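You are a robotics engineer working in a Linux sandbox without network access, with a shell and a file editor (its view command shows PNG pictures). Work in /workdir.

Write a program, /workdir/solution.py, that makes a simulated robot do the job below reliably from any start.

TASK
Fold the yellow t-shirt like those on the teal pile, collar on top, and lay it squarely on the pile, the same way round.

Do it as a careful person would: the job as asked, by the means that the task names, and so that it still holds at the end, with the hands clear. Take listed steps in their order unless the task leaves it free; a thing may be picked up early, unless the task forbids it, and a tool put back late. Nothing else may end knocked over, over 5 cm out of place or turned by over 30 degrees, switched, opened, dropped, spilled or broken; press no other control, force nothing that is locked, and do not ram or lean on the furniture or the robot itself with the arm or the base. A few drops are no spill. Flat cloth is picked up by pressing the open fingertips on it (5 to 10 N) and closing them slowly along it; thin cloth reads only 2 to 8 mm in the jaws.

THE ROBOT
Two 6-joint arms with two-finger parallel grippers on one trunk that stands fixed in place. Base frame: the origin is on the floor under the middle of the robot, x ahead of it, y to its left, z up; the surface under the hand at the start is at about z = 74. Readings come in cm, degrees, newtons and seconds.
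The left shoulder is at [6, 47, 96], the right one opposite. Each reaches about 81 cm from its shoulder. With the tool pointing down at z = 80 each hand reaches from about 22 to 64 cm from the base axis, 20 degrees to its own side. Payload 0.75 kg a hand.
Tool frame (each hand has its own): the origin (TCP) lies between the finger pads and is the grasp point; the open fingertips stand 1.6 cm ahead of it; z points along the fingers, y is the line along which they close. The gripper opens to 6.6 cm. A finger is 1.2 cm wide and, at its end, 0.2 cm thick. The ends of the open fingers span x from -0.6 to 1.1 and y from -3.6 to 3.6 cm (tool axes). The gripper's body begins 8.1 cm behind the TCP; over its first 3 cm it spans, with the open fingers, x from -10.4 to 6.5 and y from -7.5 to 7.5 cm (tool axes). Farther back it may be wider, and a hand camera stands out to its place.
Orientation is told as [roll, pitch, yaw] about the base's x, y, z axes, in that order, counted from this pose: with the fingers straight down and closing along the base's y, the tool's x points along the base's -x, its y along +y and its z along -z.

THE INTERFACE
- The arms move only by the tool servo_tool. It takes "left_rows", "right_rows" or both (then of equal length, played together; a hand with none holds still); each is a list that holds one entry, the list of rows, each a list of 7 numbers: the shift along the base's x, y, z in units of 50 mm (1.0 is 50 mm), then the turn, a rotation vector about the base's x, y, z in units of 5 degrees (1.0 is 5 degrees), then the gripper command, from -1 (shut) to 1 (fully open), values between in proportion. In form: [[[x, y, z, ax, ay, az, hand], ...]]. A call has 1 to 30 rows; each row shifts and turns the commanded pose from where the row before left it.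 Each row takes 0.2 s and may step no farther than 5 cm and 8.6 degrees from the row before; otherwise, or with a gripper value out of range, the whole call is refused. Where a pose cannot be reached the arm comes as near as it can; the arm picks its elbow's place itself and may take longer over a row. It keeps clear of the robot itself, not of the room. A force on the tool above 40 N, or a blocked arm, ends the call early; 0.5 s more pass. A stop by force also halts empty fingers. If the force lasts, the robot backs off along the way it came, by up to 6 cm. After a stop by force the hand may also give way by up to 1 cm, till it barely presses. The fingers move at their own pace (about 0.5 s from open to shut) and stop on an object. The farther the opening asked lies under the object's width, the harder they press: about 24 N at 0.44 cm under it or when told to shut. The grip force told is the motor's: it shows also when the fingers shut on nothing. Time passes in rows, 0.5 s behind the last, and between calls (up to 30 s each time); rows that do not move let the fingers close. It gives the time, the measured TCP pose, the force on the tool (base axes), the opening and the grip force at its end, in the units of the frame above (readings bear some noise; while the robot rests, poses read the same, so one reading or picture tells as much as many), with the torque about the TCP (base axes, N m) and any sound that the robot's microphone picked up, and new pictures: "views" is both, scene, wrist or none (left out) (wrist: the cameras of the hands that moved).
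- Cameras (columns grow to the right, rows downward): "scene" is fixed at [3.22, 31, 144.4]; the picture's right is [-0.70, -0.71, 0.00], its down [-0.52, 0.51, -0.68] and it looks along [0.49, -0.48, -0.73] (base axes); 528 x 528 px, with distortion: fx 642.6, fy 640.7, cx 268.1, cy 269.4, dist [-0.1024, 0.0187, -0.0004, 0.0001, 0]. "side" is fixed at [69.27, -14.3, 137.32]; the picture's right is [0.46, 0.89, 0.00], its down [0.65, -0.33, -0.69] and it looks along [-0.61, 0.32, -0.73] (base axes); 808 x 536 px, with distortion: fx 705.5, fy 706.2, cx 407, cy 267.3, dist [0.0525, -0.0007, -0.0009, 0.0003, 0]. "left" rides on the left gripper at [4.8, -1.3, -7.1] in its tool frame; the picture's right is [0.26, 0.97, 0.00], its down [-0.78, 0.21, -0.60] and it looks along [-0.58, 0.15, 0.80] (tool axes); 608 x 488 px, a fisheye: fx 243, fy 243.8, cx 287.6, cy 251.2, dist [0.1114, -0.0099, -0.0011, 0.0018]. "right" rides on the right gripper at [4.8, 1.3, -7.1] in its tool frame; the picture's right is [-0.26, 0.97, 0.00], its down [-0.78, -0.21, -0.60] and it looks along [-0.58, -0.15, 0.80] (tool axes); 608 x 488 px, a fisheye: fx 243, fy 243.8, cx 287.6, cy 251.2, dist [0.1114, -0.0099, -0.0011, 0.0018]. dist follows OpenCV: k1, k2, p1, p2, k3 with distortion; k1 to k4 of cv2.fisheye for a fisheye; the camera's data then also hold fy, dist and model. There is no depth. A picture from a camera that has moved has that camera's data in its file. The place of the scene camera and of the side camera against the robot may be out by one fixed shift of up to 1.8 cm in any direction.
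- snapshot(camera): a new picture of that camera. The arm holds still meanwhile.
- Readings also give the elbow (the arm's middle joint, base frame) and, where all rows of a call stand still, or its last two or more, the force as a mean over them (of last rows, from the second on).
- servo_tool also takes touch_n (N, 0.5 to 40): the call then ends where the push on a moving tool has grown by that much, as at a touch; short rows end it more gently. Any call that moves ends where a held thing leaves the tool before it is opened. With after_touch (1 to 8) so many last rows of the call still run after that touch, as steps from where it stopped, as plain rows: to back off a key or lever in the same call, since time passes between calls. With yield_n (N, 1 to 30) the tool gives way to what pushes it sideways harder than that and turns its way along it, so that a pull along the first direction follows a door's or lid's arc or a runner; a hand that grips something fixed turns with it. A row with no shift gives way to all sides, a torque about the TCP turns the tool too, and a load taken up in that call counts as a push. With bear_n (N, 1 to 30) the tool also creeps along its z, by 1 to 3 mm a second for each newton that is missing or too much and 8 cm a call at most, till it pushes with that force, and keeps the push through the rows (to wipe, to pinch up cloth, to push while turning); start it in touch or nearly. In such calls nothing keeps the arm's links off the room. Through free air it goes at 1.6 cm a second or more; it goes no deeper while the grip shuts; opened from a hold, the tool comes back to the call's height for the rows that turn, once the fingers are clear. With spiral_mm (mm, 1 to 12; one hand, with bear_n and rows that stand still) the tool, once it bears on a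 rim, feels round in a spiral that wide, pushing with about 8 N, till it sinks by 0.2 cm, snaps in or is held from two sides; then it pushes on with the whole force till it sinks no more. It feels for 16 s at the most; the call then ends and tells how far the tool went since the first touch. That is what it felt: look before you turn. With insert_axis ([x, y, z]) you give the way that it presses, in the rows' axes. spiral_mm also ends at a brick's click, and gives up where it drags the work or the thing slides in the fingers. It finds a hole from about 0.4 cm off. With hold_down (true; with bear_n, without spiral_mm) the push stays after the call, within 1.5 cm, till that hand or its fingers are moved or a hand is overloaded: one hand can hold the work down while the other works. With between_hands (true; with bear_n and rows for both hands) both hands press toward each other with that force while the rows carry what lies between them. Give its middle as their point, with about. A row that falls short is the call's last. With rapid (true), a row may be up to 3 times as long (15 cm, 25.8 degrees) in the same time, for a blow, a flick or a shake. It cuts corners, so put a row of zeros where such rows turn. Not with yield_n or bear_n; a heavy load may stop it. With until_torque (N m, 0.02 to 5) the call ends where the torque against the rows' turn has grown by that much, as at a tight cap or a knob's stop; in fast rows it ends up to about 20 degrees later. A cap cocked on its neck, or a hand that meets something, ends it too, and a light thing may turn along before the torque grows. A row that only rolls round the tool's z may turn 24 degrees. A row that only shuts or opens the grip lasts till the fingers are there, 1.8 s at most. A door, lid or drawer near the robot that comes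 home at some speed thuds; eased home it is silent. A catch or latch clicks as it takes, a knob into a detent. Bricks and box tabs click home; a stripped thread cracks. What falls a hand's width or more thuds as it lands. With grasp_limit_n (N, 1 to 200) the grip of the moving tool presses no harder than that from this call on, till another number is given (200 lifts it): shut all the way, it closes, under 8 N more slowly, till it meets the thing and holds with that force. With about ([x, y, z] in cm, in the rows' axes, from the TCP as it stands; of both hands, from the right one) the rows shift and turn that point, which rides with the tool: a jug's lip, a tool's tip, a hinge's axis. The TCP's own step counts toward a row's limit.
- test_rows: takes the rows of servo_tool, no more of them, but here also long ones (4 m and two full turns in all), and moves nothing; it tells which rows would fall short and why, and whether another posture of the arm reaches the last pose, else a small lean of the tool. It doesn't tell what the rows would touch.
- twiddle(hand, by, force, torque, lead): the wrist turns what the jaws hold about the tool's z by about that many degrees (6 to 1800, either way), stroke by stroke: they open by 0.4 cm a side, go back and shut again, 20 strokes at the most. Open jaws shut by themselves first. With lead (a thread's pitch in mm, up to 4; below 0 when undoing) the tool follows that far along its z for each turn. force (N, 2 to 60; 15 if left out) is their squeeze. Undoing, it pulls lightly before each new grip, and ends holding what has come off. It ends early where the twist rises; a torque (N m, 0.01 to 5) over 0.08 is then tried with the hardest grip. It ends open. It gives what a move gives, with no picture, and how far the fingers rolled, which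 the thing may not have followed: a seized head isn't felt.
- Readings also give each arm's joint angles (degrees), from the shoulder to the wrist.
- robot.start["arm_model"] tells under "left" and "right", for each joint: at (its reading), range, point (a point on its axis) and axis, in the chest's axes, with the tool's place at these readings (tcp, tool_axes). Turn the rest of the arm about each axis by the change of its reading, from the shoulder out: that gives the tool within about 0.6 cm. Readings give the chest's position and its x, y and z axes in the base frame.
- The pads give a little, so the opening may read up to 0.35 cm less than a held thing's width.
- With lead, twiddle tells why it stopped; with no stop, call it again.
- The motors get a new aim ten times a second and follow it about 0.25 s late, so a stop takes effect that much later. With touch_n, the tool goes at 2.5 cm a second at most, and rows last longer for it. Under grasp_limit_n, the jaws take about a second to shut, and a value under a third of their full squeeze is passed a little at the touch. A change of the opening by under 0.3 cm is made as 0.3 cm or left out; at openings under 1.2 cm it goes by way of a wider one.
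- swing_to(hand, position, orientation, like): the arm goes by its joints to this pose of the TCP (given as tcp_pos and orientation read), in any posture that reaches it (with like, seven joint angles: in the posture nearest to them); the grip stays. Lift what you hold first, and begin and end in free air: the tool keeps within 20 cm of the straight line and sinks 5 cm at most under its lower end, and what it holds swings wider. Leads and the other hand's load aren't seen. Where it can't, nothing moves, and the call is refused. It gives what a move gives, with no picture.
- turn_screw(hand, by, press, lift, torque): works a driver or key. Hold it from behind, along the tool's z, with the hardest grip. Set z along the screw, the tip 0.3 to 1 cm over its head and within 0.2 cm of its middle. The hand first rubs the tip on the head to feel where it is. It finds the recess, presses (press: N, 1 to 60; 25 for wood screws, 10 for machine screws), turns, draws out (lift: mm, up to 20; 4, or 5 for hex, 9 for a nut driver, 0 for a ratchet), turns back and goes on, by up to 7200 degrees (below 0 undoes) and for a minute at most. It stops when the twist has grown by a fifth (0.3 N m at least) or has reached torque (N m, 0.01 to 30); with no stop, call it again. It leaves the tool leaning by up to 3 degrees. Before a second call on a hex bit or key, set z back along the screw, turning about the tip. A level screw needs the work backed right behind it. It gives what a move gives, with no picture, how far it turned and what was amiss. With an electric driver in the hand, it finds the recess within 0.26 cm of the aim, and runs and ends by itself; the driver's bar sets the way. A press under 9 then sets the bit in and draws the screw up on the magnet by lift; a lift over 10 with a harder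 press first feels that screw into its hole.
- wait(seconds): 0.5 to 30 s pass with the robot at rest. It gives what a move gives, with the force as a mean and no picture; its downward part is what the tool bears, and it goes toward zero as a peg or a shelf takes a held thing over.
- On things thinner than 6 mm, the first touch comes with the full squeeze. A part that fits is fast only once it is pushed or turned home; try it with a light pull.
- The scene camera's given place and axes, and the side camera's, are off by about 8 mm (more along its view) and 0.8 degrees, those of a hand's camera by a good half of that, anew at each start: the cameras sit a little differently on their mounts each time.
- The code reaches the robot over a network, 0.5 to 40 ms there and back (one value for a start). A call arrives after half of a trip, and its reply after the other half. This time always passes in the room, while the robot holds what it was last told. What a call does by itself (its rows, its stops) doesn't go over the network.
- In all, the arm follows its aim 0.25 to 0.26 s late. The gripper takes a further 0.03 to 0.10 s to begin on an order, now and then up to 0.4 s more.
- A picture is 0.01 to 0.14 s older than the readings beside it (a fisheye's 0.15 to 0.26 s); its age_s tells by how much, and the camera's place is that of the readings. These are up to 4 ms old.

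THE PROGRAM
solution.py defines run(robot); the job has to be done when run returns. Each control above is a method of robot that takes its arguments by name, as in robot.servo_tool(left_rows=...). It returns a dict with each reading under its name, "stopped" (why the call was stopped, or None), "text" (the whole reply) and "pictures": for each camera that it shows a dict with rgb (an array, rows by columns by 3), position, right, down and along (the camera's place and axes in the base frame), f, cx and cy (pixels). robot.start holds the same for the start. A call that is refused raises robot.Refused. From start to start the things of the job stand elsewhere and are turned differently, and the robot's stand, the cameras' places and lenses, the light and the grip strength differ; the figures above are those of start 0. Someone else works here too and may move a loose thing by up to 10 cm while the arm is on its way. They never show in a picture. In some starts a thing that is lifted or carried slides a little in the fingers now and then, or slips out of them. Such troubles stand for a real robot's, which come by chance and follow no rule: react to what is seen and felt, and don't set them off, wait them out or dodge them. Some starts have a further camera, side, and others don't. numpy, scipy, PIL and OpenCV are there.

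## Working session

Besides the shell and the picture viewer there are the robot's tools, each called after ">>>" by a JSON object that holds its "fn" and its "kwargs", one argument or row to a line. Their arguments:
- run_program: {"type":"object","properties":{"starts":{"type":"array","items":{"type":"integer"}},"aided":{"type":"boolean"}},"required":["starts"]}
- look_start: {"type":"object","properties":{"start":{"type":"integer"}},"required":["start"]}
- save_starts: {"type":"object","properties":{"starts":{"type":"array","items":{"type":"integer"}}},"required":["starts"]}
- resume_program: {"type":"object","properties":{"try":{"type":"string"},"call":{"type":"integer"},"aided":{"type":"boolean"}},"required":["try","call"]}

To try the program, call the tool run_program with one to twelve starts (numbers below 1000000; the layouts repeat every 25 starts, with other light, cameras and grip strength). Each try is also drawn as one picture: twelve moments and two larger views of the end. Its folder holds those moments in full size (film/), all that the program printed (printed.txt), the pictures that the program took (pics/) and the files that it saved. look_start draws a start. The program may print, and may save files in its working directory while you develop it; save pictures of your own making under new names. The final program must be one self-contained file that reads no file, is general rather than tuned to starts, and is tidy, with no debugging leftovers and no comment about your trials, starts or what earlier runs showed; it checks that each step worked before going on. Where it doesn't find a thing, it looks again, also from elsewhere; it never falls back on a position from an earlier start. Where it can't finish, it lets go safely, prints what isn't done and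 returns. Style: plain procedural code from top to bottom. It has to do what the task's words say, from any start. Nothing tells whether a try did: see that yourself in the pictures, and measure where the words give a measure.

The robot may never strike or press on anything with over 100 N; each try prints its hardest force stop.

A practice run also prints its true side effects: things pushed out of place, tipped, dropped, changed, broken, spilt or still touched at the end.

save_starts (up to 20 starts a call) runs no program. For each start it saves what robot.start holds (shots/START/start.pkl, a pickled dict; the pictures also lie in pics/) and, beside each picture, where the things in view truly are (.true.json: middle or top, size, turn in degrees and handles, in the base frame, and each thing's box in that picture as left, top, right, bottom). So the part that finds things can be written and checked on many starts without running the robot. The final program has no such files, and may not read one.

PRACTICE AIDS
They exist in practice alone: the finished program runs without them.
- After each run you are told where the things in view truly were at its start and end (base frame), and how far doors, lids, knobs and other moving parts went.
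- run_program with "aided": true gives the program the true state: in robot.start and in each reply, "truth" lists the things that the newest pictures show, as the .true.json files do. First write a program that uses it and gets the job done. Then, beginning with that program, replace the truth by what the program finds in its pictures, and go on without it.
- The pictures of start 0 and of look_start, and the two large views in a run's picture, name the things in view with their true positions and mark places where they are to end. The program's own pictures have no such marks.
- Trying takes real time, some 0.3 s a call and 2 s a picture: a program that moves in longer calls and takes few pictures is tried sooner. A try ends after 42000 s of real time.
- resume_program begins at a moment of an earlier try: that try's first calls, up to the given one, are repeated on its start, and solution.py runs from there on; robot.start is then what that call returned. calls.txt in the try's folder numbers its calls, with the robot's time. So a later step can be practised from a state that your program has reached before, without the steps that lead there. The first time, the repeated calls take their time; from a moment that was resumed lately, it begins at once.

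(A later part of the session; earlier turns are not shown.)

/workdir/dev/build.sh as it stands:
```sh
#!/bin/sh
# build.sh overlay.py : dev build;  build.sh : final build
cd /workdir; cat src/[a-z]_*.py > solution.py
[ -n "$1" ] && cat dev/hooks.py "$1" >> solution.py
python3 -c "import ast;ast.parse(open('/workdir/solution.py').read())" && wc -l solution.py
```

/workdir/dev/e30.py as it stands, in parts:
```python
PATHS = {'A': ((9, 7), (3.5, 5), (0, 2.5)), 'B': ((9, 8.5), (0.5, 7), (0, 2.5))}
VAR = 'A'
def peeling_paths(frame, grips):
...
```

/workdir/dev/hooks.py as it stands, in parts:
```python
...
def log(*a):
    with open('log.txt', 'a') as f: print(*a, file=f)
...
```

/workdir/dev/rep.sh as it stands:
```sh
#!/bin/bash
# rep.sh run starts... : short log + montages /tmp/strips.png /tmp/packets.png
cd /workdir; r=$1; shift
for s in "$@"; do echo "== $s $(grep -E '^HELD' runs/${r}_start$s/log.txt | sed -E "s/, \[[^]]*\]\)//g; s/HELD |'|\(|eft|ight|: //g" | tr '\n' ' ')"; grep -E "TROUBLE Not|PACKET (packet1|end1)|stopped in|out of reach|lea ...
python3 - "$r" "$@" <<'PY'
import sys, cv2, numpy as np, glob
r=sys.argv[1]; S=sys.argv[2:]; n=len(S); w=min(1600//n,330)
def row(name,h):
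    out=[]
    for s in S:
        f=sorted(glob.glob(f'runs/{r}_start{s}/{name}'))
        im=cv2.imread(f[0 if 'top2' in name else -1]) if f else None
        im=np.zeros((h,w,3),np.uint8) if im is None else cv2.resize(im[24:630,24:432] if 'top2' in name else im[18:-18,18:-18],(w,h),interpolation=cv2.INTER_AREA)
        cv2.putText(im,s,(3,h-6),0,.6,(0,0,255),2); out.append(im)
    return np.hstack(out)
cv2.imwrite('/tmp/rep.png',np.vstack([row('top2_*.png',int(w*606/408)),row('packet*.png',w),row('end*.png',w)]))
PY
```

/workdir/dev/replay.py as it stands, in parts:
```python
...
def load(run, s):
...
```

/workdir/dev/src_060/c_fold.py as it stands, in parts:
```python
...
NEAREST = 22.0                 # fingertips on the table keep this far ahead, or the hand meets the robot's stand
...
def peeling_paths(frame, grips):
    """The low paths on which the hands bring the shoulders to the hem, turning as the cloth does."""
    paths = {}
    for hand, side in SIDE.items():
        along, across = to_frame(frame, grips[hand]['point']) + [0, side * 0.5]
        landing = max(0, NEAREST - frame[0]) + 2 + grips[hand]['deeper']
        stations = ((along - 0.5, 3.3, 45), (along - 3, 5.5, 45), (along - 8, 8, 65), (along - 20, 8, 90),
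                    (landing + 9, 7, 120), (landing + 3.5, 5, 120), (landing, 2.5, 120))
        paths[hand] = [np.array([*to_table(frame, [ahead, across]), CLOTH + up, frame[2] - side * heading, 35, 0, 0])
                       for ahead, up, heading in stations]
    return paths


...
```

```bash
cd /workdir && sed -i "s/^VAR = 'A'/VAR = 'B'/" dev/e30.py && dev/build.sh dev/e30.py && python3 - <<'E'
import json
for a in json.load(open('/workdir/shots/701/pics/000_side.true.json'))['things']+json.load(open('/workdir/shots/719/pics/000_scene.true.json'))['things']: print(a)
E
ls runs/060_start701/pics | grep -E "right.png" | tr '\n' ' '
```

```text
1449 solution.py
{'name': 'yellow t-shirt', 'centre': [42.6, 10.3, 74.2], 'corners': [[20.6, 28.4, 74.2], [18.4, -4.8, 74.2], [52.4, -15.7, 74.3], [55.7, 34.7, 74.3]], 'top_z': 74.9, 'own_corners': [[18.4, -4.8, 74.2], [20.6, 28.4, 74.2], [55.7, 34.7, 74.3], [52.4, -15.7, 74.3]], 'lies_open': 1.0, 'neck': [62.8, 8.9, 74.2], 'box': [301, 274, 665, 512]}
{'name': 'folded teal t-shirt', 'centre': [49.2, -30.9, 77.1], 'size': [18.9, 22.9, 2.1], 'yaw': -86.0, 'tilt': 0, 'foot_top_z': [76.1, 78.2], 'box': [61, 421, 271, 539]}
{'name': 'yellow t-shirt', 'centre': [43.1, 13.5, 74.2], 'corners': [[51.7, 39.8, 74.3], [18.3, 27.5, 74.2], [21.9, -5.6, 74.2], [57.3, -10.4, 74.3]], 'top_z': 74.8, 'own_corners': [[21.9, -5.6, 74.2], [18.3, 27.5, 74.2], [51.7, 39.8, 74.3], [57.3, -10.4, 74.3]], 'lies_open': 1.0, 'neck': [63.3, 15.7, 74.2], 'box': [120, 276, 427, 521]}
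{'name': 'folded teal t-shirt', 'centre': [35.7, -31.8, 77.1], 'size': [18.9, 22.9, 2.1], 'yaw': -55.0, 'tilt': 0, 'foot_top_z': [76.1, 78.2], 'box': [-6, 407, 74, 541]}
{'name': 'folded teal t-shirt', 'centre': [36.9, -32.2, 75.0], 'size': [18.9, 22.9, 2.1], 'yaw': -58.0, 'tilt': 0, 'foot_top_z': [73.8, 76.2], 'box': [-3, 448, 78, 541]}
{'name': 'stand mixer', 'centre': [80.0, 68.0, 105.2], 'size': [25.4, 35.0, 22.4], 'yaw': 90.0, 'tilt': 0, 'foot_top_z': [94.0, 116.4]}
000_right.png 003_right.png 006_right.png 010_right.png 013_right.png 017_right.png 020_right.png 024_right.png 026_right.png 029_right.png 034_right.png 037_right.png 051_right.png 054_right.png 067_right.png 071_right.png 074_right.png 091_right.png 094_right.png 108_right.png 112_right.png 116_right.png 131_right.png 134_right.png 138_right.png 152_right.png 155_right.png 167_right.png 171_right.png 174_right.png 176_right.png 179_right.png 181_right.png 190_right.png 192_right.png 195_right.png 206_right.png 208_right.png 210_right.png 214_right.png 229_right.png 234_right.png 236_right.png 239_right.png 248_right.png 250_right.png 252_right.png 261_right.png 263_right.png 265_right.png 
```

>>> {"fn": "resume_program", "kwargs": {
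  "try": "060_start722",
  "call": 92,
  "aided": true
}}

```text
start 722: the program ran to its end; ended at 161 s after 36 calls; force stops 0; side effects: none; picture: runs/064_start722/film.png
truly, at the start (base frame, cm): yellow t-shirt middle [42.6, 4.6, 74.2], its own corners (two of the hem, then the upper outer ends) [[18.1, -9.9, 74.2], [21.0, 23.3, 74.2], [56.3, 28.8, 74.3], [51.8, -21.5, 74.3]], the middle of its top edge [62.8, 2.8, 74.2], 100% lying open; folded teal t-shirt middle [38.7, -39.8, 77.1], turned -77.0 degrees; folded teal t-shirt middle [40.0, -39.7, 75.0], turned -79.0 degrees
truly, at the end (base frame, cm): yellow t-shirt middle [32.1, -2.8, 75.4], its own corners (two of the hem, then the upper outer ends) [[23.6, -3.8, 74.8], [22.6, -2.1, 75.0], [32.3, -7.2, 75.0], [28.2, 2.7, 75.6]], the middle of its top edge [21.0, -2.3, 74.8], 25% lying open; folded teal t-shirt middle [38.7, -39.8, 77.1], turned -77.0 degrees; folded teal t-shirt middle [40.0, -39.7, 75.0], turned -79.0 degrees
[22.59 -3.33  1.88]
strip {'centre': [44.5, -2.4, 74.8], 'corners': [[63.9, 6.1, 74.4], [21.7, 4.9, 74.3], [22.3, -10.8, 75.3], [64.8, -9.1, 74.7]], 'top_z': 77.4, 'own_corners': [[23.5, -3.4, 74.7], [22.3, -1.2, 76.0], [54.8, -8.0, 77.0], [54.2, 5.1, 75.1]], 'lies_open': 0.49, 'neck': [64.4, -1.1, 74.2]}
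held {'centre': [44.8, -2.5, 74.8], 'corners': [[63.4, 4.7, 74.3], [22.3, 4.6, 74.4], [23.3, -11.3, 75.3], [64.4, -6.3, 75.2]], 'top_z': 77.4, 'own_corners': [[24.2, -3.8, 74.8], [23.2, -2.0, 75.2], [54.5, -8.4, 76.8], [54.5, 4.8, 75.3]], 'lies_open': 0.45, 'neck': [63.2, -1.0, 74.3]}
s4 {'centre': [40.5, -2.6, 76.2], 'corners': [[48.2, 6.0, 77.8], [22.3, 4.7, 74.4], [23.3, -11.3, 75.3], [49.8, -10.2, 77.0]], 'top_z': 83.6, 'own_corners': [[24.2, -3.8, 74.8], [23.2, -2.0, 75.2], [45.4, -8.5, 75.6], [43.5, 3.8, 78.1]], 'lies_open': 0.31, 'neck': [44.7, -1.6, 81.1]}
s5 {'centre': [36.8, -2.7, 76.2], 'corners': [[45.7, 6.0, 76.0], [22.3, 4.7, 74.4], [23.3, -11.3, 75.3], [46.3, -10.3, 75.5]], 'top_z': 83.9, 'own_corners': [[24.2, -3.8, 74.8], [23.2, -2.0, 75.1], [37.9, -7.9, 75.0], [35.6, 2.9, 77.6]], 'lies_open': 0.28, 'neck': [34.3, -1.9, 83.1]}
s6 {'centre': [32.3, -2.8, 76.1], 'corners': [[41.5, 6.0, 76.3], [21.6, 4.5, 74.3], [22.9, -11.5, 75.2], [42.0, -10.5, 75.9]], 'top_z': 82.5, 'own_corners': [[23.7, -3.9, 74.6], [22.6, -2.0, 75.1], [32.3, -7.2, 75.1], [28.2, 2.7, 76.9]], 'lies_open': 0.24, 'neck': [24.9, -2.1, 82.3]}
s7 {'centre': [32.1, -2.8, 75.4], 'corners': [[41.2, 6.0, 76.4], [21.6, 4.5, 74.3], [22.9, -11.4, 75.0], [40.9, -11.6, 75.2]], 'top_z': 78.6, 'own_corners': [[23.6, -3.8, 74.7], [22.7, -2.2, 75.2], [32.3, -7.2, 75.0], [28.2, 2.5, 75.4]], 'lies_open': 0.24, 'neck': [23.9, -2.3, 77.7]}
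gone {'centre': [32.1, -2.8, 75.4], 'corners': [[41.3, 6.0, 76.3], [21.5, 5.1, 76.2], [22.4, -11.2, 75.8], [40.9, -11.6, 75.2]], 'top_z': 78.5, 'own_corners': [[23.6, -3.8, 74.8], [22.6, -2.1, 75.0], [32.3, -7.2, 75.0], [28.2, 2.7, 75.6]], 'lies_open': 0.25, 'neck': [21.0, -2.3, 74.8]}
{'frame': array([ 32.29,  -3.05, 181.06]), 'size': array([21.22, 17.53]), 'miss': np.float64(0.6173609432056363)}
```

>>> {"fn": "resume_program", "kwargs": {
  "try": "060_start718",
  "call": 92,
  "aided": true
}}

```text
start 718: the program ran to its end; ended at 157 s after 36 calls; force stops 0; side effects: none; picture: runs/065_start718/film.png
truly, at the start (base frame, cm): yellow t-shirt middle [45.0, 8.8, 74.2], its own corners (two of the hem, then the upper outer ends) [[19.9, -4.8, 74.2], [24.2, 28.3, 74.2], [59.6, 32.4, 74.3], [53.2, -17.7, 74.3]], the middle of its top edge [65.1, 6.2, 74.2], 100% lying open; folded teal t-shirt middle [46.6, -31.8, 77.1], turned -108.0 degrees
truly, at the end (base frame, cm): yellow t-shirt middle [32.2, -3.6, 75.4], its own corners (two of the hem, then the upper outer ends) [[25.2, -4.0, 74.8], [22.3, -0.4, 75.0], [31.6, -6.4, 74.5], [28.8, 0.8, 76.1]], the middle of its top edge [21.9, -3.2, 74.8], 27% lying open; folded teal t-shirt middle [46.6, -31.8, 77.1], turned -108.0 degrees; folded teal t-shirt middle [47.2, -32.7, 75.0], turned -110.0 degrees
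[23.14 -4.01  1.23]
strip {'centre': [45.0, -3.4, 74.7], 'corners': [[64.1, 5.8, 75.1], [22.4, 5.4, 75.0], [22.8, -10.6, 74.7], [64.8, -11.2, 74.3]], 'top_z': 77.4, 'own_corners': [[24.4, -5.1, 75.5], [22.8, -0.4, 75.1], [56.2, -9.3, 76.1], [54.6, 3.0, 75.2]], 'lies_open': 0.51, 'neck': [64.9, -3.0, 74.2]}
held {'centre': [45.3, -3.5, 74.7], 'corners': [[64.9, 2.7, 74.5], [23.2, 5.0, 75.3], [23.5, -10.8, 74.6], [64.4, -8.3, 74.7]], 'top_z': 76.9, 'own_corners': [[26.4, -3.6, 75.4], [23.7, -0.5, 75.2], [56.0, -9.4, 75.7], [55.0, 2.7, 75.0]], 'lies_open': 0.48, 'neck': [63.7, -2.9, 74.5]}
s4 {'centre': [40.5, -3.5, 76.1], 'corners': [[49.2, 5.6, 75.8], [23.2, 5.0, 75.3], [23.5, -10.8, 74.5], [49.7, -12.0, 75.6]], 'top_z': 84.5, 'own_corners': [[26.3, -3.6, 75.4], [23.7, -0.4, 75.2], [41.8, -7.6, 74.8], [42.8, 1.7, 77.1]], 'lies_open': 0.33, 'neck': [44.5, -3.0, 82.9]}
s5 {'centre': [37.1, -3.5, 76.1], 'corners': [[46.3, 5.0, 75.0], [23.2, 5.2, 75.2], [23.5, -10.8, 74.5], [46.0, -12.7, 76.5]], 'top_z': 84.3, 'own_corners': [[26.3, -3.6, 75.4], [23.6, -0.4, 75.2], [37.6, -6.7, 74.5], [36.2, 1.1, 77.4]], 'lies_open': 0.29, 'neck': [31.8, -3.4, 82.1]}
s6 {'centre': [32.4, -3.6, 76.0], 'corners': [[42.1, 4.9, 75.0], [22.1, 5.6, 75.1], [22.3, -10.6, 74.5], [41.7, -12.9, 76.1]], 'top_z': 82.7, 'own_corners': [[25.1, -4.2, 74.9], [22.5, -0.2, 75.2], [31.6, -6.4, 74.5], [28.9, 1.0, 76.8]], 'lies_open': 0.26, 'neck': [23.2, -3.5, 80.2]}
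s7 {'centre': [32.2, -3.6, 75.4], 'corners': [[41.9, 4.9, 75.4], [22.2, 5.4, 75.4], [22.5, -10.7, 74.5], [41.7, -12.9, 75.2]], 'top_z': 78.6, 'own_corners': [[25.2, -4.1, 74.8], [22.4, -0.6, 75.4], [31.6, -6.4, 74.5], [28.7, 0.8, 75.8]], 'lies_open': 0.26, 'neck': [22.7, -3.5, 76.1]}
gone {'centre': [32.2, -3.6, 75.4], 'corners': [[42.1, 4.9, 75.1], [22.1, 5.6, 75.1], [22.5, -12.2, 74.8], [41.7, -13.0, 76.1]], 'top_z': 77.7, 'own_corners': [[25.2, -4.0, 74.8], [22.3, -0.4, 75.0], [31.6, -6.4, 74.5], [28.8, 0.8, 76.1]], 'lies_open': 0.27, 'neck': [21.9, -3.2, 74.8]}
{'frame': array([ 32.48,  -3.9 , 180.61]), 'size': array([20.46, 19.04]), 'miss': np.float64(0.9575526081945339)}
```

```bash
cd /workdir && python3 - <<'E'
import cv2, numpy as np
a=[cv2.resize(cv2.rotate(cv2.imread(f'runs/{r}/packet1.png'),cv2.ROTATE_180),(450,450)) for r in ('062_start722','064_start722','063_start718','065_start718')]
b=[cv2.resize(cv2.imread(f'runs/060_start701/pics/{n}_right.png')[:400,90:490],(450,450)) for n in ('024','026','181','210')]
cv2.imwrite('/tmp/m.png',np.vstack([np.hstack(a),np.hstack(b)]))
E
```

```text
(no output)
```

View /tmp/m.png

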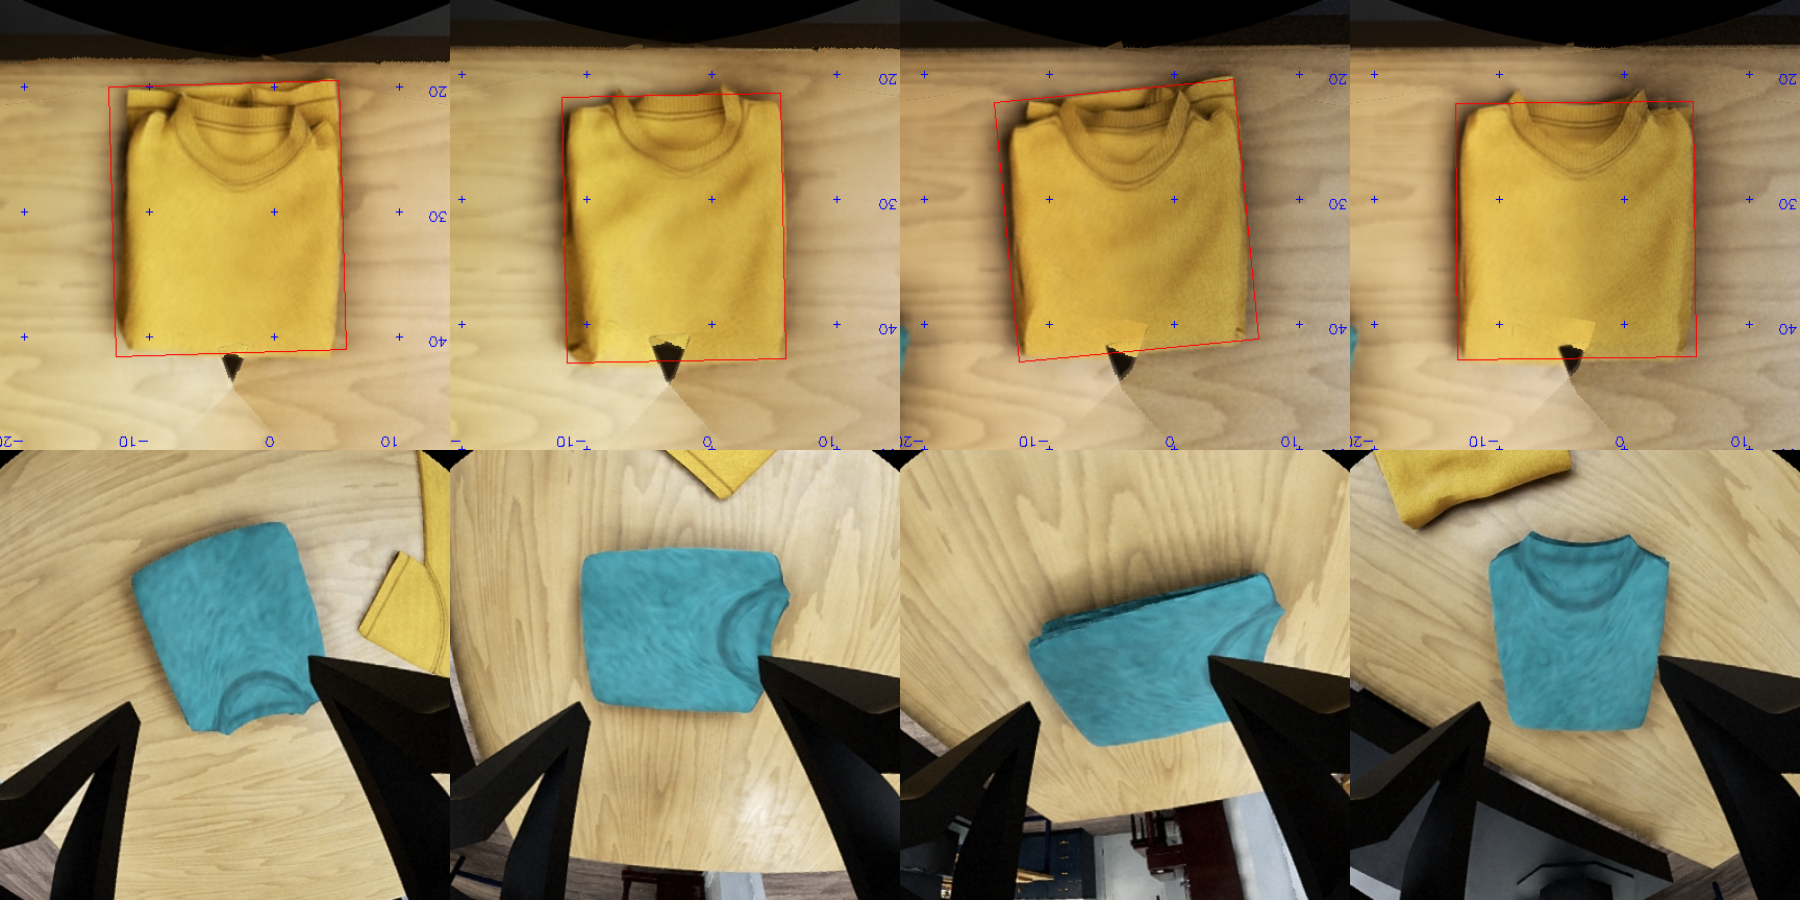

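```bash
cd /workdir && python3 - <<'E'
p='src/c_fold.py'; s=open(p).read()
s=s.replace('''    """The low paths on which the hands bring the shoulders to the hem, turning as the cloth does."""
''','''    """The paths on which the hands bring the shoulders to the hem, turning as the cloth does.

    They run low, so the sleeves stay in, and come down only at the end, so the lower half is not dragged along.
    """
''')
s=s.replace("landing = max(0, NEAREST - frame[0]) + 2 + grips[hand]['deeper']","landing = 3.8 + grips[hand]['deeper']")
s=s.replace("(landing + 9, 7, 120), (landing + 3.5, 5, 120), (landing, 2.5, 120))","(landing + 9, 8.5, 120), (landing + 0.5, 7, 120), (landing, 2.5, 120))")
open(p,'w').write(s)
E
diff dev/src_060/c_fold.py src/c_fold.py; dev/build.sh dev/e17.py
```

```text
421c421,424
<     """The low paths on which the hands bring the shoulders to the hem, turning as the cloth does."""
---
>     """The paths on which the hands bring the shoulders to the hem, turning as the cloth does.
> 
>     They run low, so the sleeves stay in, and come down only at the end, so the lower half is not dragged along.
>     """
425c428
<         landing = max(0, NEAREST - frame[0]) + 2 + grips[hand]['deeper']
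---
>         landing = 3.8 + grips[hand]['deeper']
427c430
<                     (landing + 9, 7, 120), (landing + 3.5, 5, 120), (landing, 2.5, 120))
---
>                     (landing + 9, 8.5, 120), (landing + 0.5, 7, 120), (landing, 2.5, 120))
1426 solution.py
```

>>> {"fn": "run_program", "kwargs": {
  "starts": [800,802,803,805,807,810,811,812,814,820,821,824],
  "aided": true
}}

```text
start 800: the program ran to its end; ended at 335 s after 226 calls; force stops 0; side effects: none; picture: runs/066_start800/film.png
truly, at the start (base frame, cm): yellow t-shirt middle [42.2, 4.2, 74.2], its own corners (two of the hem, then the upper outer ends) [[19.1, -12.6, 74.2], [19.0, 20.7, 74.2], [53.6, 29.5, 74.3], [53.8, -21.0, 74.3]], the middle of its top edge [62.5, 4.3, 74.2], 100% lying open; folded teal t-shirt middle [37.1, -42.4, 77.1], turned -88.0 degrees
truly, at the end (base frame, cm): yellow t-shirt middle [35.4, -42.2, 79.4], its own corners (two of the hem, then the upper outer ends) [[46.7, -38.9, 79.6], [47.1, -45.4, 79.6], [34.8, -38.4, 78.9], [37.1, -48.6, 79.6]], the middle of its top edge [45.4, -41.7, 79.2], 26% lying open; folded teal t-shirt middle [36.9, -42.1, 77.1], turned -90.0 degrees; folded teal t-shirt middle [38.0, -42.2, 75.0], turned -91.0 degrees
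The shirt is folded to 21.2 x 18.4 cm and lies on the pile, turned by -1 degrees, its edges within 1.0 cm of the pile's.

start 802: the program ran to its end; ended at 288 s after 198 calls; force stops 0; side effects: none; picture: runs/066_start802/film.png
truly, at the start (base frame, cm): yellow t-shirt middle [42.3, 5.0, 74.2], its own corners (two of the hem, then the upper outer ends) [[18.1, -10.2, 74.2], [20.3, 23.1, 74.2], [55.4, 29.4, 74.3], [52.1, -21.0, 74.3]], the middle of its top edge [62.5, 3.7, 74.2], 100% lying open; folded teal t-shirt middle [39.9, -40.4, 77.1], turned -109.0 degrees; folded teal t-shirt middle [40.5, -41.3, 75.0], turned -111.0 degrees
truly, at the end (base frame, cm): yellow t-shirt middle [39.6, -40.2, 79.3], its own corners (two of the hem, then the upper outer ends) [[51.8, -39.8, 79.1], [47.9, -48.6, 80.2], [42.9, -37.8, 78.6], [40.8, -45.2, 80.3]], the middle of its top edge [48.5, -45.1, 78.7], 29% lying open; folded teal t-shirt middle [40.3, -40.9, 77.1], turned -115.0 degrees; folded teal t-shirt middle [41.3, -40.9, 75.0], turned -115.0 degrees
The shirt is folded to 21.2 x 19.9 cm and lies on the pile, turned by 1 degrees, its edges within 0.8 cm of the pile's.

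start 803: the program ran to its end; ended at 282 s after 199 calls; force stops 0; side effects: none; picture: runs/066_start803/film.png
truly, at the start (base frame, cm): yellow t-shirt middle [42.7, 1.3, 74.2], its own corners (two of the hem, then the upper outer ends) [[19.2, -14.9, 74.2], [19.9, 18.4, 74.2], [54.7, 26.3, 74.3], [53.7, -24.2, 74.3]], the middle of its top edge [63.0, 0.9, 74.2], 100% lying open; folded teal t-shirt middle [42.5, -36.6, 77.1], turned -91.0 degrees; folded teal t-shirt middle [43.6, -37.5, 75.0], turned -94.0 degrees
truly, at the end (base frame, cm): yellow t-shirt middle [40.5, -35.9, 79.4], its own corners (two of the hem, then the upper outer ends) [[52.2, -33.5, 80.0], [52.2, -38.7, 79.2], [38.4, -32.2, 79.0], [42.8, -42.4, 79.6]], the middle of its top edge [50.5, -36.2, 79.2], 27% lying open; folded teal t-shirt middle [42.2, -36.6, 77.1], turned -94.0 degrees; folded teal t-shirt middle [43.4, -37.0, 75.0], turned -95.0 degrees
The shirt is folded to 21.4 x 18.3 cm and lies on the pile, turned by 3 degrees, its edges within 1.0 cm of the pile's.

start 805: the program ran to its end; ended at 339 s after 227 calls; force stops 0; side effects: none; picture: runs/066_start805/film.png
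truly, at the start (base frame, cm): yellow t-shirt middle [42.3, 1.7, 74.2], its own corners (two of the hem, then the upper outer ends) [[19.2, -15.1, 74.2], [19.1, 18.2, 74.2], [53.7, 27.0, 74.3], [53.9, -23.5, 74.3]], the middle of its top edge [62.6, 1.8, 74.2], 100% lying open; folded teal t-shirt middle [38.2, -38.4, 77.1], turned -88.0 degrees
truly, at the end (base frame, cm): yellow t-shirt middle [36.8, -38.8, 79.5], its own corners (two of the hem, then the upper outer ends) [[47.6, -34.0, 79.3], [46.9, -42.5, 79.7], [36.5, -35.8, 78.8], [40.5, -40.9, 79.8]], the middle of its top edge [45.9, -37.4, 78.7], 28% lying open; folded teal t-shirt middle [38.4, -39.2, 77.1], turned -82.0 degrees; folded teal t-shirt middle [39.6, -38.4, 75.0], turned -84.0 degrees
The shirt is folded to 21.8 x 19.7 cm and lies on the pile, turned by 2 degrees, its edges within 1.6 cm of the pile's.

start 807: the program ran to its end; ended at 335 s after 225 calls; force stops 0; side effects: none; picture: runs/066_start807/film.png
truly, at the start (base frame, cm): yellow t-shirt middle [42.9, 1.9, 74.2], its own corners (two of the hem, then the upper outer ends) [[18.5, -12.7, 74.2], [21.2, 20.4, 74.2], [56.4, 26.2, 74.3], [52.3, -24.1, 74.3]], the middle of its top edge [63.1, 0.3, 74.2], 100% lying open; folded teal t-shirt middle [38.7, -39.4, 77.1], turned -81.0 degrees; folded teal t-shirt middle [40.0, -39.5, 75.0], turned -84.0 degrees
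truly, at the end (base frame, cm): yellow t-shirt middle [36.8, -38.6, 79.4], its own corners (two of the hem, then the upper outer ends) [[46.1, -30.5, 80.2], [49.0, -39.3, 79.4], [35.9, -36.6, 78.6], [39.5, -42.6, 79.9]], the middle of its top edge [46.2, -36.8, 78.7], 27% lying open; folded teal t-shirt middle [37.8, -39.2, 77.1], turned -80.0 degrees; folded teal t-shirt middle [39.1, -38.4, 75.0], turned -81.0 degrees
The shirt is folded to 21.7 x 19.0 cm and lies on the pile, turned by 1 degrees, its edges within 0.6 cm of the pile's.

start 810: the program ran to its end; ended at 390 s after 252 calls; force stops 0; side effects: none; picture: runs/066_start810/film.png
truly, at the start (base frame, cm): yellow t-shirt middle [42.5, -1.2, 74.2], its own corners (two of the hem, then the upper outer ends) [[19.5, -18.0, 74.2], [19.2, 15.3, 74.2], [53.8, 24.1, 74.3], [54.2, -26.3, 74.3]], the middle of its top edge [62.8, -1.1, 74.2], 100% lying open; folded teal t-shirt middle [29.7, -39.9, 77.1], turned -88.0 degrees; folded teal t-shirt middle [30.9, -40.6, 75.0], turned -90.0 degrees
truly, at the end (base frame, cm): yellow t-shirt middle [30.2, -39.0, 79.4], its own corners (two of the hem, then the upper outer ends) [[39.7, -32.9, 80.2], [41.5, -40.3, 79.3], [32.9, -33.6, 80.3], [33.7, -43.4, 79.1]], the middle of its top edge [40.3, -38.7, 79.0], 26% lying open; folded teal t-shirt middle [31.6, -39.8, 77.1], turned -87.0 degrees; folded teal t-shirt middle [33.2, -39.4, 75.0], turned -87.0 degrees
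The shirt is folded to 21.1 x 19.0 cm and lies on the pile, turned by 1 degrees, its edges within 0.9 cm of the pile's.

start 811: the program ran to its end; ended at 306 s after 212 calls; force stops 0; side effects: none; picture: runs/066_start811/film.png
truly, at the start (base frame, cm): yellow t-shirt middle [43.4, 6.7, 74.2], its own corners (two of the hem, then the upper outer ends) [[20.9, -10.7, 74.2], [19.7, 22.5, 74.2], [54.0, 32.3, 74.3], [55.8, -18.1, 74.3]], the middle of its top edge [63.7, 7.4, 74.2], 100% lying open; folded teal t-shirt middle [39.9, -30.0, 77.1], turned -100.0 degrees; folded teal t-shirt middle [40.7, -31.4, 75.0], turned -102.0 degrees
truly, at the end (base frame, cm): yellow t-shirt middle [38.8, -30.2, 79.4], its own corners (two of the hem, then the upper outer ends) [[50.0, -30.4, 79.9], [49.1, -33.7, 79.1], [40.1, -28.5, 78.8], [39.9, -37.2, 80.3]], the middle of its top edge [49.0, -31.0, 79.9], 27% lying open; folded teal t-shirt middle [40.1, -30.0, 77.1], turned -100.0 degrees; folded teal t-shirt middle [41.1, -31.0, 75.0], turned -102.0 degrees
The shirt is folded to 21.2 x 18.5 cm and lies on the pile, turned by -1 degrees, its edges within 1.6 cm of the pile's.

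start 812: the program ran to its end; ended at 351 s after 239 calls; force stops 0; side effects: none; picture: runs/066_start812/film.png
truly, at the start (base frame, cm): yellow t-shirt middle [44.1, 8.5, 74.2], its own corners (two of the hem, then the upper outer ends) [[22.0, -9.4, 74.2], [20.0, 23.8, 74.2], [54.1, 34.4, 74.3], [57.0, -16.0, 74.3]], the middle of its top edge [64.4, 9.7, 74.2], 100% lying open; folded teal t-shirt middle [49.0, -35.8, 77.1], turned -105.0 degrees; folded teal t-shirt middle [49.7, -36.9, 75.0], turned -107.0 degrees
truly, at the end (base frame, cm): yellow t-shirt middle [48.0, -35.6, 79.3], its own corners (two of the hem, then the upper outer ends) [[59.0, -34.2, 78.9], [56.0, -42.7, 79.1], [51.5, -30.3, 79.1], [49.1, -41.2, 80.4]], the middle of its top edge [58.2, -39.4, 78.8], 28% lying open; folded teal t-shirt middle [48.8, -35.7, 77.1], turned -106.0 degrees; folded teal t-shirt middle [49.0, -35.9, 75.0], turned -107.0 degrees
The shirt is folded to 21.0 x 19.7 cm and lies on the pile, turned by 1 degrees, its edges within 1.2 cm of the pile's.

start 814: the program ran to its end; ended at 355 s after 241 calls; force stops 0; side effects: none; picture: runs/066_start814/film.png
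truly, at the start (base frame, cm): yellow t-shirt middle [41.5, -1.2, 74.2], its own corners (two of the hem, then the upper outer ends) [[18.7, -18.4, 74.2], [18.0, 14.9, 74.2], [52.4, 24.3, 74.3], [53.6, -26.2, 74.3]], the middle of its top edge [61.8, -0.7, 74.2], 100% lying open; folded teal t-shirt middle [40.8, -47.0, 77.1], turned -73.0 degrees
truly, at the end (base frame, cm): yellow t-shirt middle [38.5, -46.8, 79.3], its own corners (two of the hem, then the upper outer ends) [[47.4, -39.9, 79.1], [50.6, -46.8, 79.3], [38.2, -41.3, 80.1], [38.5, -47.1, 78.6]], the middle of its top edge [48.1, -43.6, 78.7], 29% lying open; folded teal t-shirt middle [40.3, -47.1, 77.1], turned -74.0 degrees; folded teal t-shirt middle [41.5, -46.2, 75.0], turned -75.0 degrees
The shirt is folded to 21.3 x 20.3 cm and lies on the pile, turned by 3 degrees, its edges within 2.5 cm of the pile's.

start 820: the program ran to its end; ended at 342 s after 227 calls; force stops 0; side effects: none; picture: runs/066_start820/film.png
truly, at the start (base frame, cm): yellow t-shirt middle [43.5, 4.5, 74.2], its own corners (two of the hem, then the upper outer ends) [[20.2, -11.9, 74.2], [20.5, 21.4, 74.2], [55.3, 29.6, 74.3], [54.7, -20.9, 74.3]], the middle of its top edge [63.8, 4.3, 74.2], 100% lying open; folded teal t-shirt middle [50.8, -39.5, 77.1], turned -69.0 degrees; folded teal t-shirt middle [52.1, -39.7, 75.0], turned -71.0 degrees
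truly, at the end (base frame, cm): yellow t-shirt middle [50.5, -39.6, 79.3], its own corners (two of the hem, then the upper outer ends) [[56.5, -33.2, 79.2], [59.4, -38.9, 79.0], [51.1, -32.8, 79.6], [56.9, -43.2, 79.6]], the middle of its top edge [61.9, -36.3, 77.6], 28% lying open; folded teal t-shirt middle [50.4, -39.4, 77.1], turned -70.0 degrees; folded teal t-shirt middle [51.5, -39.0, 75.0], turned -71.0 degrees
The shirt is folded to 21.8 x 18.3 cm and lies on the pile, turned by -1 degrees, its edges within 1.3 cm of the pile's.

start 821: the program ran to its end; ended at 339 s after 225 calls; force stops 0; side effects: none; picture: runs/066_start821/film.png
truly, at the start (base frame, cm): yellow t-shirt middle [43.9, 4.4, 74.2], its own corners (two of the hem, then the upper outer ends) [[19.0, -9.5, 74.2], [22.8, 23.6, 74.2], [58.2, 28.2, 74.3], [52.4, -22.0, 74.3]], the middle of its top edge [64.1, 2.1, 74.2], 100% lying open; folded teal t-shirt middle [35.8, -42.1, 77.1], turned -80.0 degrees; folded teal t-shirt middle [37.2, -42.0, 75.0], turned -82.0 degrees
truly, at the end (base frame, cm): yellow t-shirt middle [34.0, -42.1, 79.3], its own corners (two of the hem, then the upper outer ends) [[43.3, -36.9, 78.7], [46.1, -43.6, 79.6], [34.4, -36.9, 79.1], [37.3, -47.2, 79.5]], the middle of its top edge [44.2, -40.6, 79.0], 28% lying open; folded teal t-shirt middle [35.6, -42.0, 77.1], turned -78.0 degrees; folded teal t-shirt middle [36.8, -41.2, 75.0], turned -79.0 degrees
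The shirt is folded to 21.0 x 19.5 cm and lies on the pile, turned by 1 degrees, its edges within 1.8 cm of the pile's.

start 824: the program ran to its end; ended at 365 s after 239 calls; force stops 0; side effects: none; picture: runs/066_start824/film.png
truly, at the start (base frame, cm): yellow t-shirt middle [42.9, 7.4, 74.2], its own corners (two of the hem, then the upper outer ends) [[20.0, -9.6, 74.2], [19.5, 23.7, 74.2], [54.0, 32.8, 74.3], [54.8, -17.6, 74.3]], the middle of its top edge [63.2, 7.7, 74.2], 100% lying open; folded teal t-shirt middle [35.1, -33.6, 77.1], turned -118.0 degrees; folded teal t-shirt middle [35.5, -34.3, 75.0], turned -120.0 degrees; stand mixer middle [80.0, 63.0, 105.2], turned 90.0 degrees
truly, at the end (base frame, cm): yellow t-shirt middle [35.9, -33.5, 79.3], its own corners (two of the hem, then the upper outer ends) [[46.0, -34.7, 79.3], [44.1, -40.0, 79.0], [39.4, -31.7, 78.6], [37.3, -38.3, 79.5]], the middle of its top edge [45.2, -38.9, 79.1], 29% lying open; folded teal t-shirt middle [36.7, -33.9, 77.1], turned -117.0 degrees; folded teal t-shirt middle [37.5, -34.0, 75.0], turned -119.0 degrees
The shirt is folded to 20.9 x 20.4 cm and lies on the pile, turned by -2 degrees, its edges within 1.2 cm of the pile's.
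```

```bash
cd /workdir
cat > dev/over.py <<'E'
"""over.py RUN starts: true hem - neck along the packet at each look"""
import sys,re,ast,numpy as np
for s in sys.argv[2:]:
    L=open(f'/workdir/runs/{sys.argv[1]}_start{s}/log.txt').read(); out=[]
    fit=re.findall(r'FIT top2_\d+ (\[[^\]]*\])',L)[-1]
    for name in ('packet1','packet2','end1'):
        m=re.search(r"PACKET %s \{'frame': array\((\[[^\]]*\])\), 'size': array\((\[[^\]]*\])\)[^\n]*?(rel.*)?\n"%name,L); f,size=(np.array(ast.literal_eval(x)) for x in m.groups()[:2])
        t=re.search(r'truth %s \d+ (\{.*\})'%name,L)
        if not t: out.append(f'{size.round(1)} none'); continue
        t=ast.literal_eval(t.group(1)); u=np.array([np.cos(np.radians(f[2])),np.sin(np.radians(f[2]))]); v=np.array([-u[1],u[0]])
        hem=(np.array(t['own_corners'])[:2,:2]-f[:2])@u; neck=(np.array(t['neck'][:2])-f[:2])
        out.append(f"{size.round(1)} h-n {hem.max()-neck@u:4.1f} lat {neck@v:4.1f}"+(f" hemx {min(c[0] for c in t['own_corners'][:2])} neckx {t['neck'][0]}" if name=='packet1' else ''))
    print(s,fit,' | '.join(out),m.group(3))
E
python3 dev/over.py 066 800 802 803 805 807 810 811 812 814 820 821 824; python3 dev/over.py 054 504 506 508 510 516 517 518 520 521 522 523;  dev/rep.sh 066 800 802 803 805 807 810 | grep -v PACKET; cp /tmp/rep.png /tmp/m1.png; dev/rep.sh 066 811 812 814 820 821 824 | grep -v PACKET
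```

```text
800 [23.25 -3.4  -0.34] [20.7 18.6] h-n  0.8 lat -0.0 hemx 23.1 neckx 23.9 | [20.8 17.6] h-n  0.8 lat  0.7 | [21.2 18.4] h-n  1.7 lat  0.9 rel [-0.39 -0.38] -1.0
802 [23.58 -3.12 -0.18] [20.8 19. ] h-n  0.4 lat -1.5 hemx 25.3 neckx 25.7 | [21.  19.1] h-n  0.1 lat -1.4 | [21.2 19.9] h-n  0.9 lat -0.9 rel [-0.2   0.12] 1.1
803 [23.65 -4.08  0.69] [21.  18.5] h-n  0.8 lat -0.6 hemx 24.3 neckx 25.2 | [21.  18.3] h-n  0.9 lat  0.1 | [21.4 18.4] h-n  1.7 lat -0.1 rel [-0.63  0.58] 3.4
805 [22.92 -4.43  4.95] [21.1 18.5] h-n  1.4 lat -0.6 hemx 23.0 neckx 24.2 | [20.9 19.2] h-n  1.3 lat -0.0 | [21.8 19.7] h-n  2.3 lat  0.1 rel [-0.36  0.8 ] 2.1
807 [23.46 -3.71  0.73] [20.9 18.4] h-n  1.1 lat -1.0 hemx 23.9 neckx 25.0 | [20.9 18.5] h-n  1.1 lat  0.0 | [21.7 19. ] h-n  2.3 lat  0.4 rel [-0.02  0.42] 0.7
810 [23.18  4.91 -2.38] [20.9 18.6] h-n  0.5 lat  0.1 hemx 23.7 neckx 24.0 | [20.8 18. ] h-n  0.5 lat  0.2 | [21.1 19. ] h-n  1.0 lat  0.0 rel [-0.44  0.31] 1.0
811 [23.16 -3.44  0.38] [20.8 19.1] h-n  0.1 lat  1.8 hemx 23.9 neckx 24.0 | [20.5 18.1] h-n  0.1 lat  0.6 | [21.2 18.5] h-n  0.9 lat  0.6 rel [-0.7   0.02] -0.5
812 [23.05 -2.58 -0.9 ] [20.  19.8] h-n  0.3 lat -1.4 hemx 24.4 neckx 24.8 | [20.2 19.6] h-n -0.1 lat -0.9 | [21.  19.7] h-n -0.5 lat -0.7 rel [-0.35 -0.39] 0.7
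814 [23.3   2.91  1.87] [20.8 19.7] h-n -0.0 lat  0.4 hemx 24.2 neckx 24.3 | [20.7 19.8] h-n  0.3 lat  0.0 | [21.3 20.3] h-n  1.3 lat -0.4 rel [-0.94  1.23] 3.5
820 [23.11 -3.23 -0.39] [19.3 17.9] h-n  5.6 lat -1.1 hemx 22.6 neckx 28.2 | [19.3 17.8] h-n  5.0 lat -2.1 | [21.8 18.2] h-n -3.2 lat -0.7 rel [ 0.78 -0.13] -1.0
821 [22.93 -3.19  0.82] [20.9 19.3] h-n  0.3 lat -0.6 hemx 23.9 neckx 24.2 | [20.6 19.1] h-n  0.2 lat -0.3 | [21.  19.5] h-n  1.2 lat -0.7 rel [-0.95  0.02] 0.8
824 [22.83 -3.73 -0.37] [20.7 21.3] h-n -0.2 lat  0.1 hemx 24.4 neckx 24.0 | [20.6 19.4] h-n -0.7 lat  0.1 | [20.9 20.4] h-n -0.4 lat -0.5 rel [-0.45  0.07] -1.7
504 [22.66 -2.84 -1.71] [20.8 19.6] h-n  0.6 lat -1.0 hemx 21.3 neckx 21.8 | [21.1 19.2] h-n  0.6 lat -1.1 | [21.2 19.1] h-n  0.9 lat -1.0 rel [-1.29 -0.32] 0.5
506 [23.04 -2.95 -1.45] [20.9 20. ] h-n  0.4 lat -1.8 hemx 22.1 neckx 22.5 | [21.2 19.6] h-n  0.6 lat -1.6 | [21.3 19.7] h-n  1.4 lat -1.5 rel [-0.59 -0.06] 5.6
508 [22.91 -3.71  1.38] [20.9 20.1] h-n  0.8 lat -2.5 hemx 21.5 neckx 22.3 | [21.4 20.4] h-n  1.1 lat -1.0 | [21.7 20.4] h-n  1.8 lat -0.6 rel [-0.75 -0.23] 3.9
510 [23.1   4.08 -1.06] [21.1 19.4] h-n  1.6 lat  0.1 hemx 21.3 neckx 22.9 | [21.1 18.9] h-n  1.6 lat -0.2 | [22.3 19.4] h-n  2.7 lat  0.3 rel [-0.43  0.02] 1.8
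516 [22.58 -4.09  0.54] [20.7 20.2] h-n -0.5 lat  0.2 hemx 21.4 neckx 20.9 | [20.8 19.8] h-n -0.5 lat  0.7 | [21.1 20. ] h-n  0.2 lat  0.6 rel [-1.18 -0.1 ] 0.9
517 [23.24  3.87  0.07] [21.  21.6] h-n  1.7 lat  0.1 hemx 21.3 neckx 22.5 | [20.9 20.2] h-n  1.7 lat  2.4 | [21.7 20.6] h-n  2.3 lat  2.0 rel [-0.67  0.4 ] 2.4
518 [22.68 -3.39 -0.01] [21.5 19.4] h-n  1.8 lat -0.8 hemx 20.1 neckx 22.1 | [21.9 18.9] h-n  2.3 lat  0.1 | [22.1 19. ] h-n  2.6 lat  0.5 rel [-0.98  0.11] 1.8
520 [22.87 -3.29 -0.71] [21.1 19.6] h-n  1.2 lat -1.0 hemx 21.7 neckx 22.8 | [21.2 19.2] h-n  1.3 lat -1.2 | [21.5 19.3] h-n  1.6 lat -0.4 rel [-0.96 -0.09] 4.0
521 [23.13 -3.33  2.44] [21.5 19.7] h-n  1.8 lat -1.4 hemx 20.4 neckx 22.3 | [21.4 19.3] h-n  1.7 lat -1.2 | [22.1 19.9] h-n  2.7 lat -1.0 rel [-0.99  0.28] 3.2
522 [22.95 -3.48  0.66] [20.6 19. ] h-n  0.7 lat -1.7 hemx 20.4 neckx 21.2 | [20.9 18.4] h-n  1.1 lat  0.8 | [21.5 18.5] h-n  1.7 lat  0.4 rel [-0.99  0.42] 3.5
523 [22.88 -4.09  1.96] [21.5 18.6] h-n  3.2 lat -1.4 hemx 20.2 neckx 23.4 | [21.5 18.9] h-n  3.2 lat -1.2 | [22.4 19.7] h-n  3.8 lat -0.2 rel [-0.58  0.52] 3.6
== 800 {r0.27, l0.21} {l0.33, r0.24} {l0.48, r0.48} {l0.6, r0.45} 
== 802 {r0.32, l0.21} {l0.27, r0.23} {l0.34, r0.42} {l0.63, r0.32} 
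== 803 {r0.33, l0.23} {l0.3, r0.2} {l0.3, r0.5} {l0.25, r0.45} 
== 805 {r0.34, l0.24} {l0.32, r0.28} {l0.36, r0.32} {l0.48, r0.4} 
== 807 {r0.23, l0.2} {l0.33, r0.23} {l0.29, r0.3} {l0.76, r0.42} 
== 810 {l0.29, r0.25} {r0.32, l0.22} {l0.25, r0.25} {l0.61, r0.61} 
== 811 {r0.32, l0.2} {l0.24, r0.2} {l0.26, r0.27} {l0.42, r0.53} 
== 812 {r0.28, l0.2} {l0.34, r0.25} {l0.34, r0.5} {l0.67, r0.39} 
== 814 {l0.29, r0.22} {r0.22, l0.2} {l0.29, r0.44} {l0.7, r0.62} 
 TEXT 37 1 None left hand out of reach, approached as far as the arm can: row 1 row 1: the arm would meet the robots body; short by 0.5 cm and 0.0 deg
 TEXT 38 1 None left hand out of reach, approached as far as the arm can: row 1 row 1: the arm would meet the robots body; short by 0.9 cm and 0.0 deg
== 820 {r0.31, l0.2} {l0.28, r0.2} {l0.34, r0.25} {l0.42, r0.48} 
== 821 {r0.24, l0.19} {l0.38, r0.24} {l0.29, r0.36} {l0.29, r0.43} 
== 824 {r0.29, l0.24} {l0.29, r0.19} {l0.32, r0.46} {l0.43, r0.62} 
```

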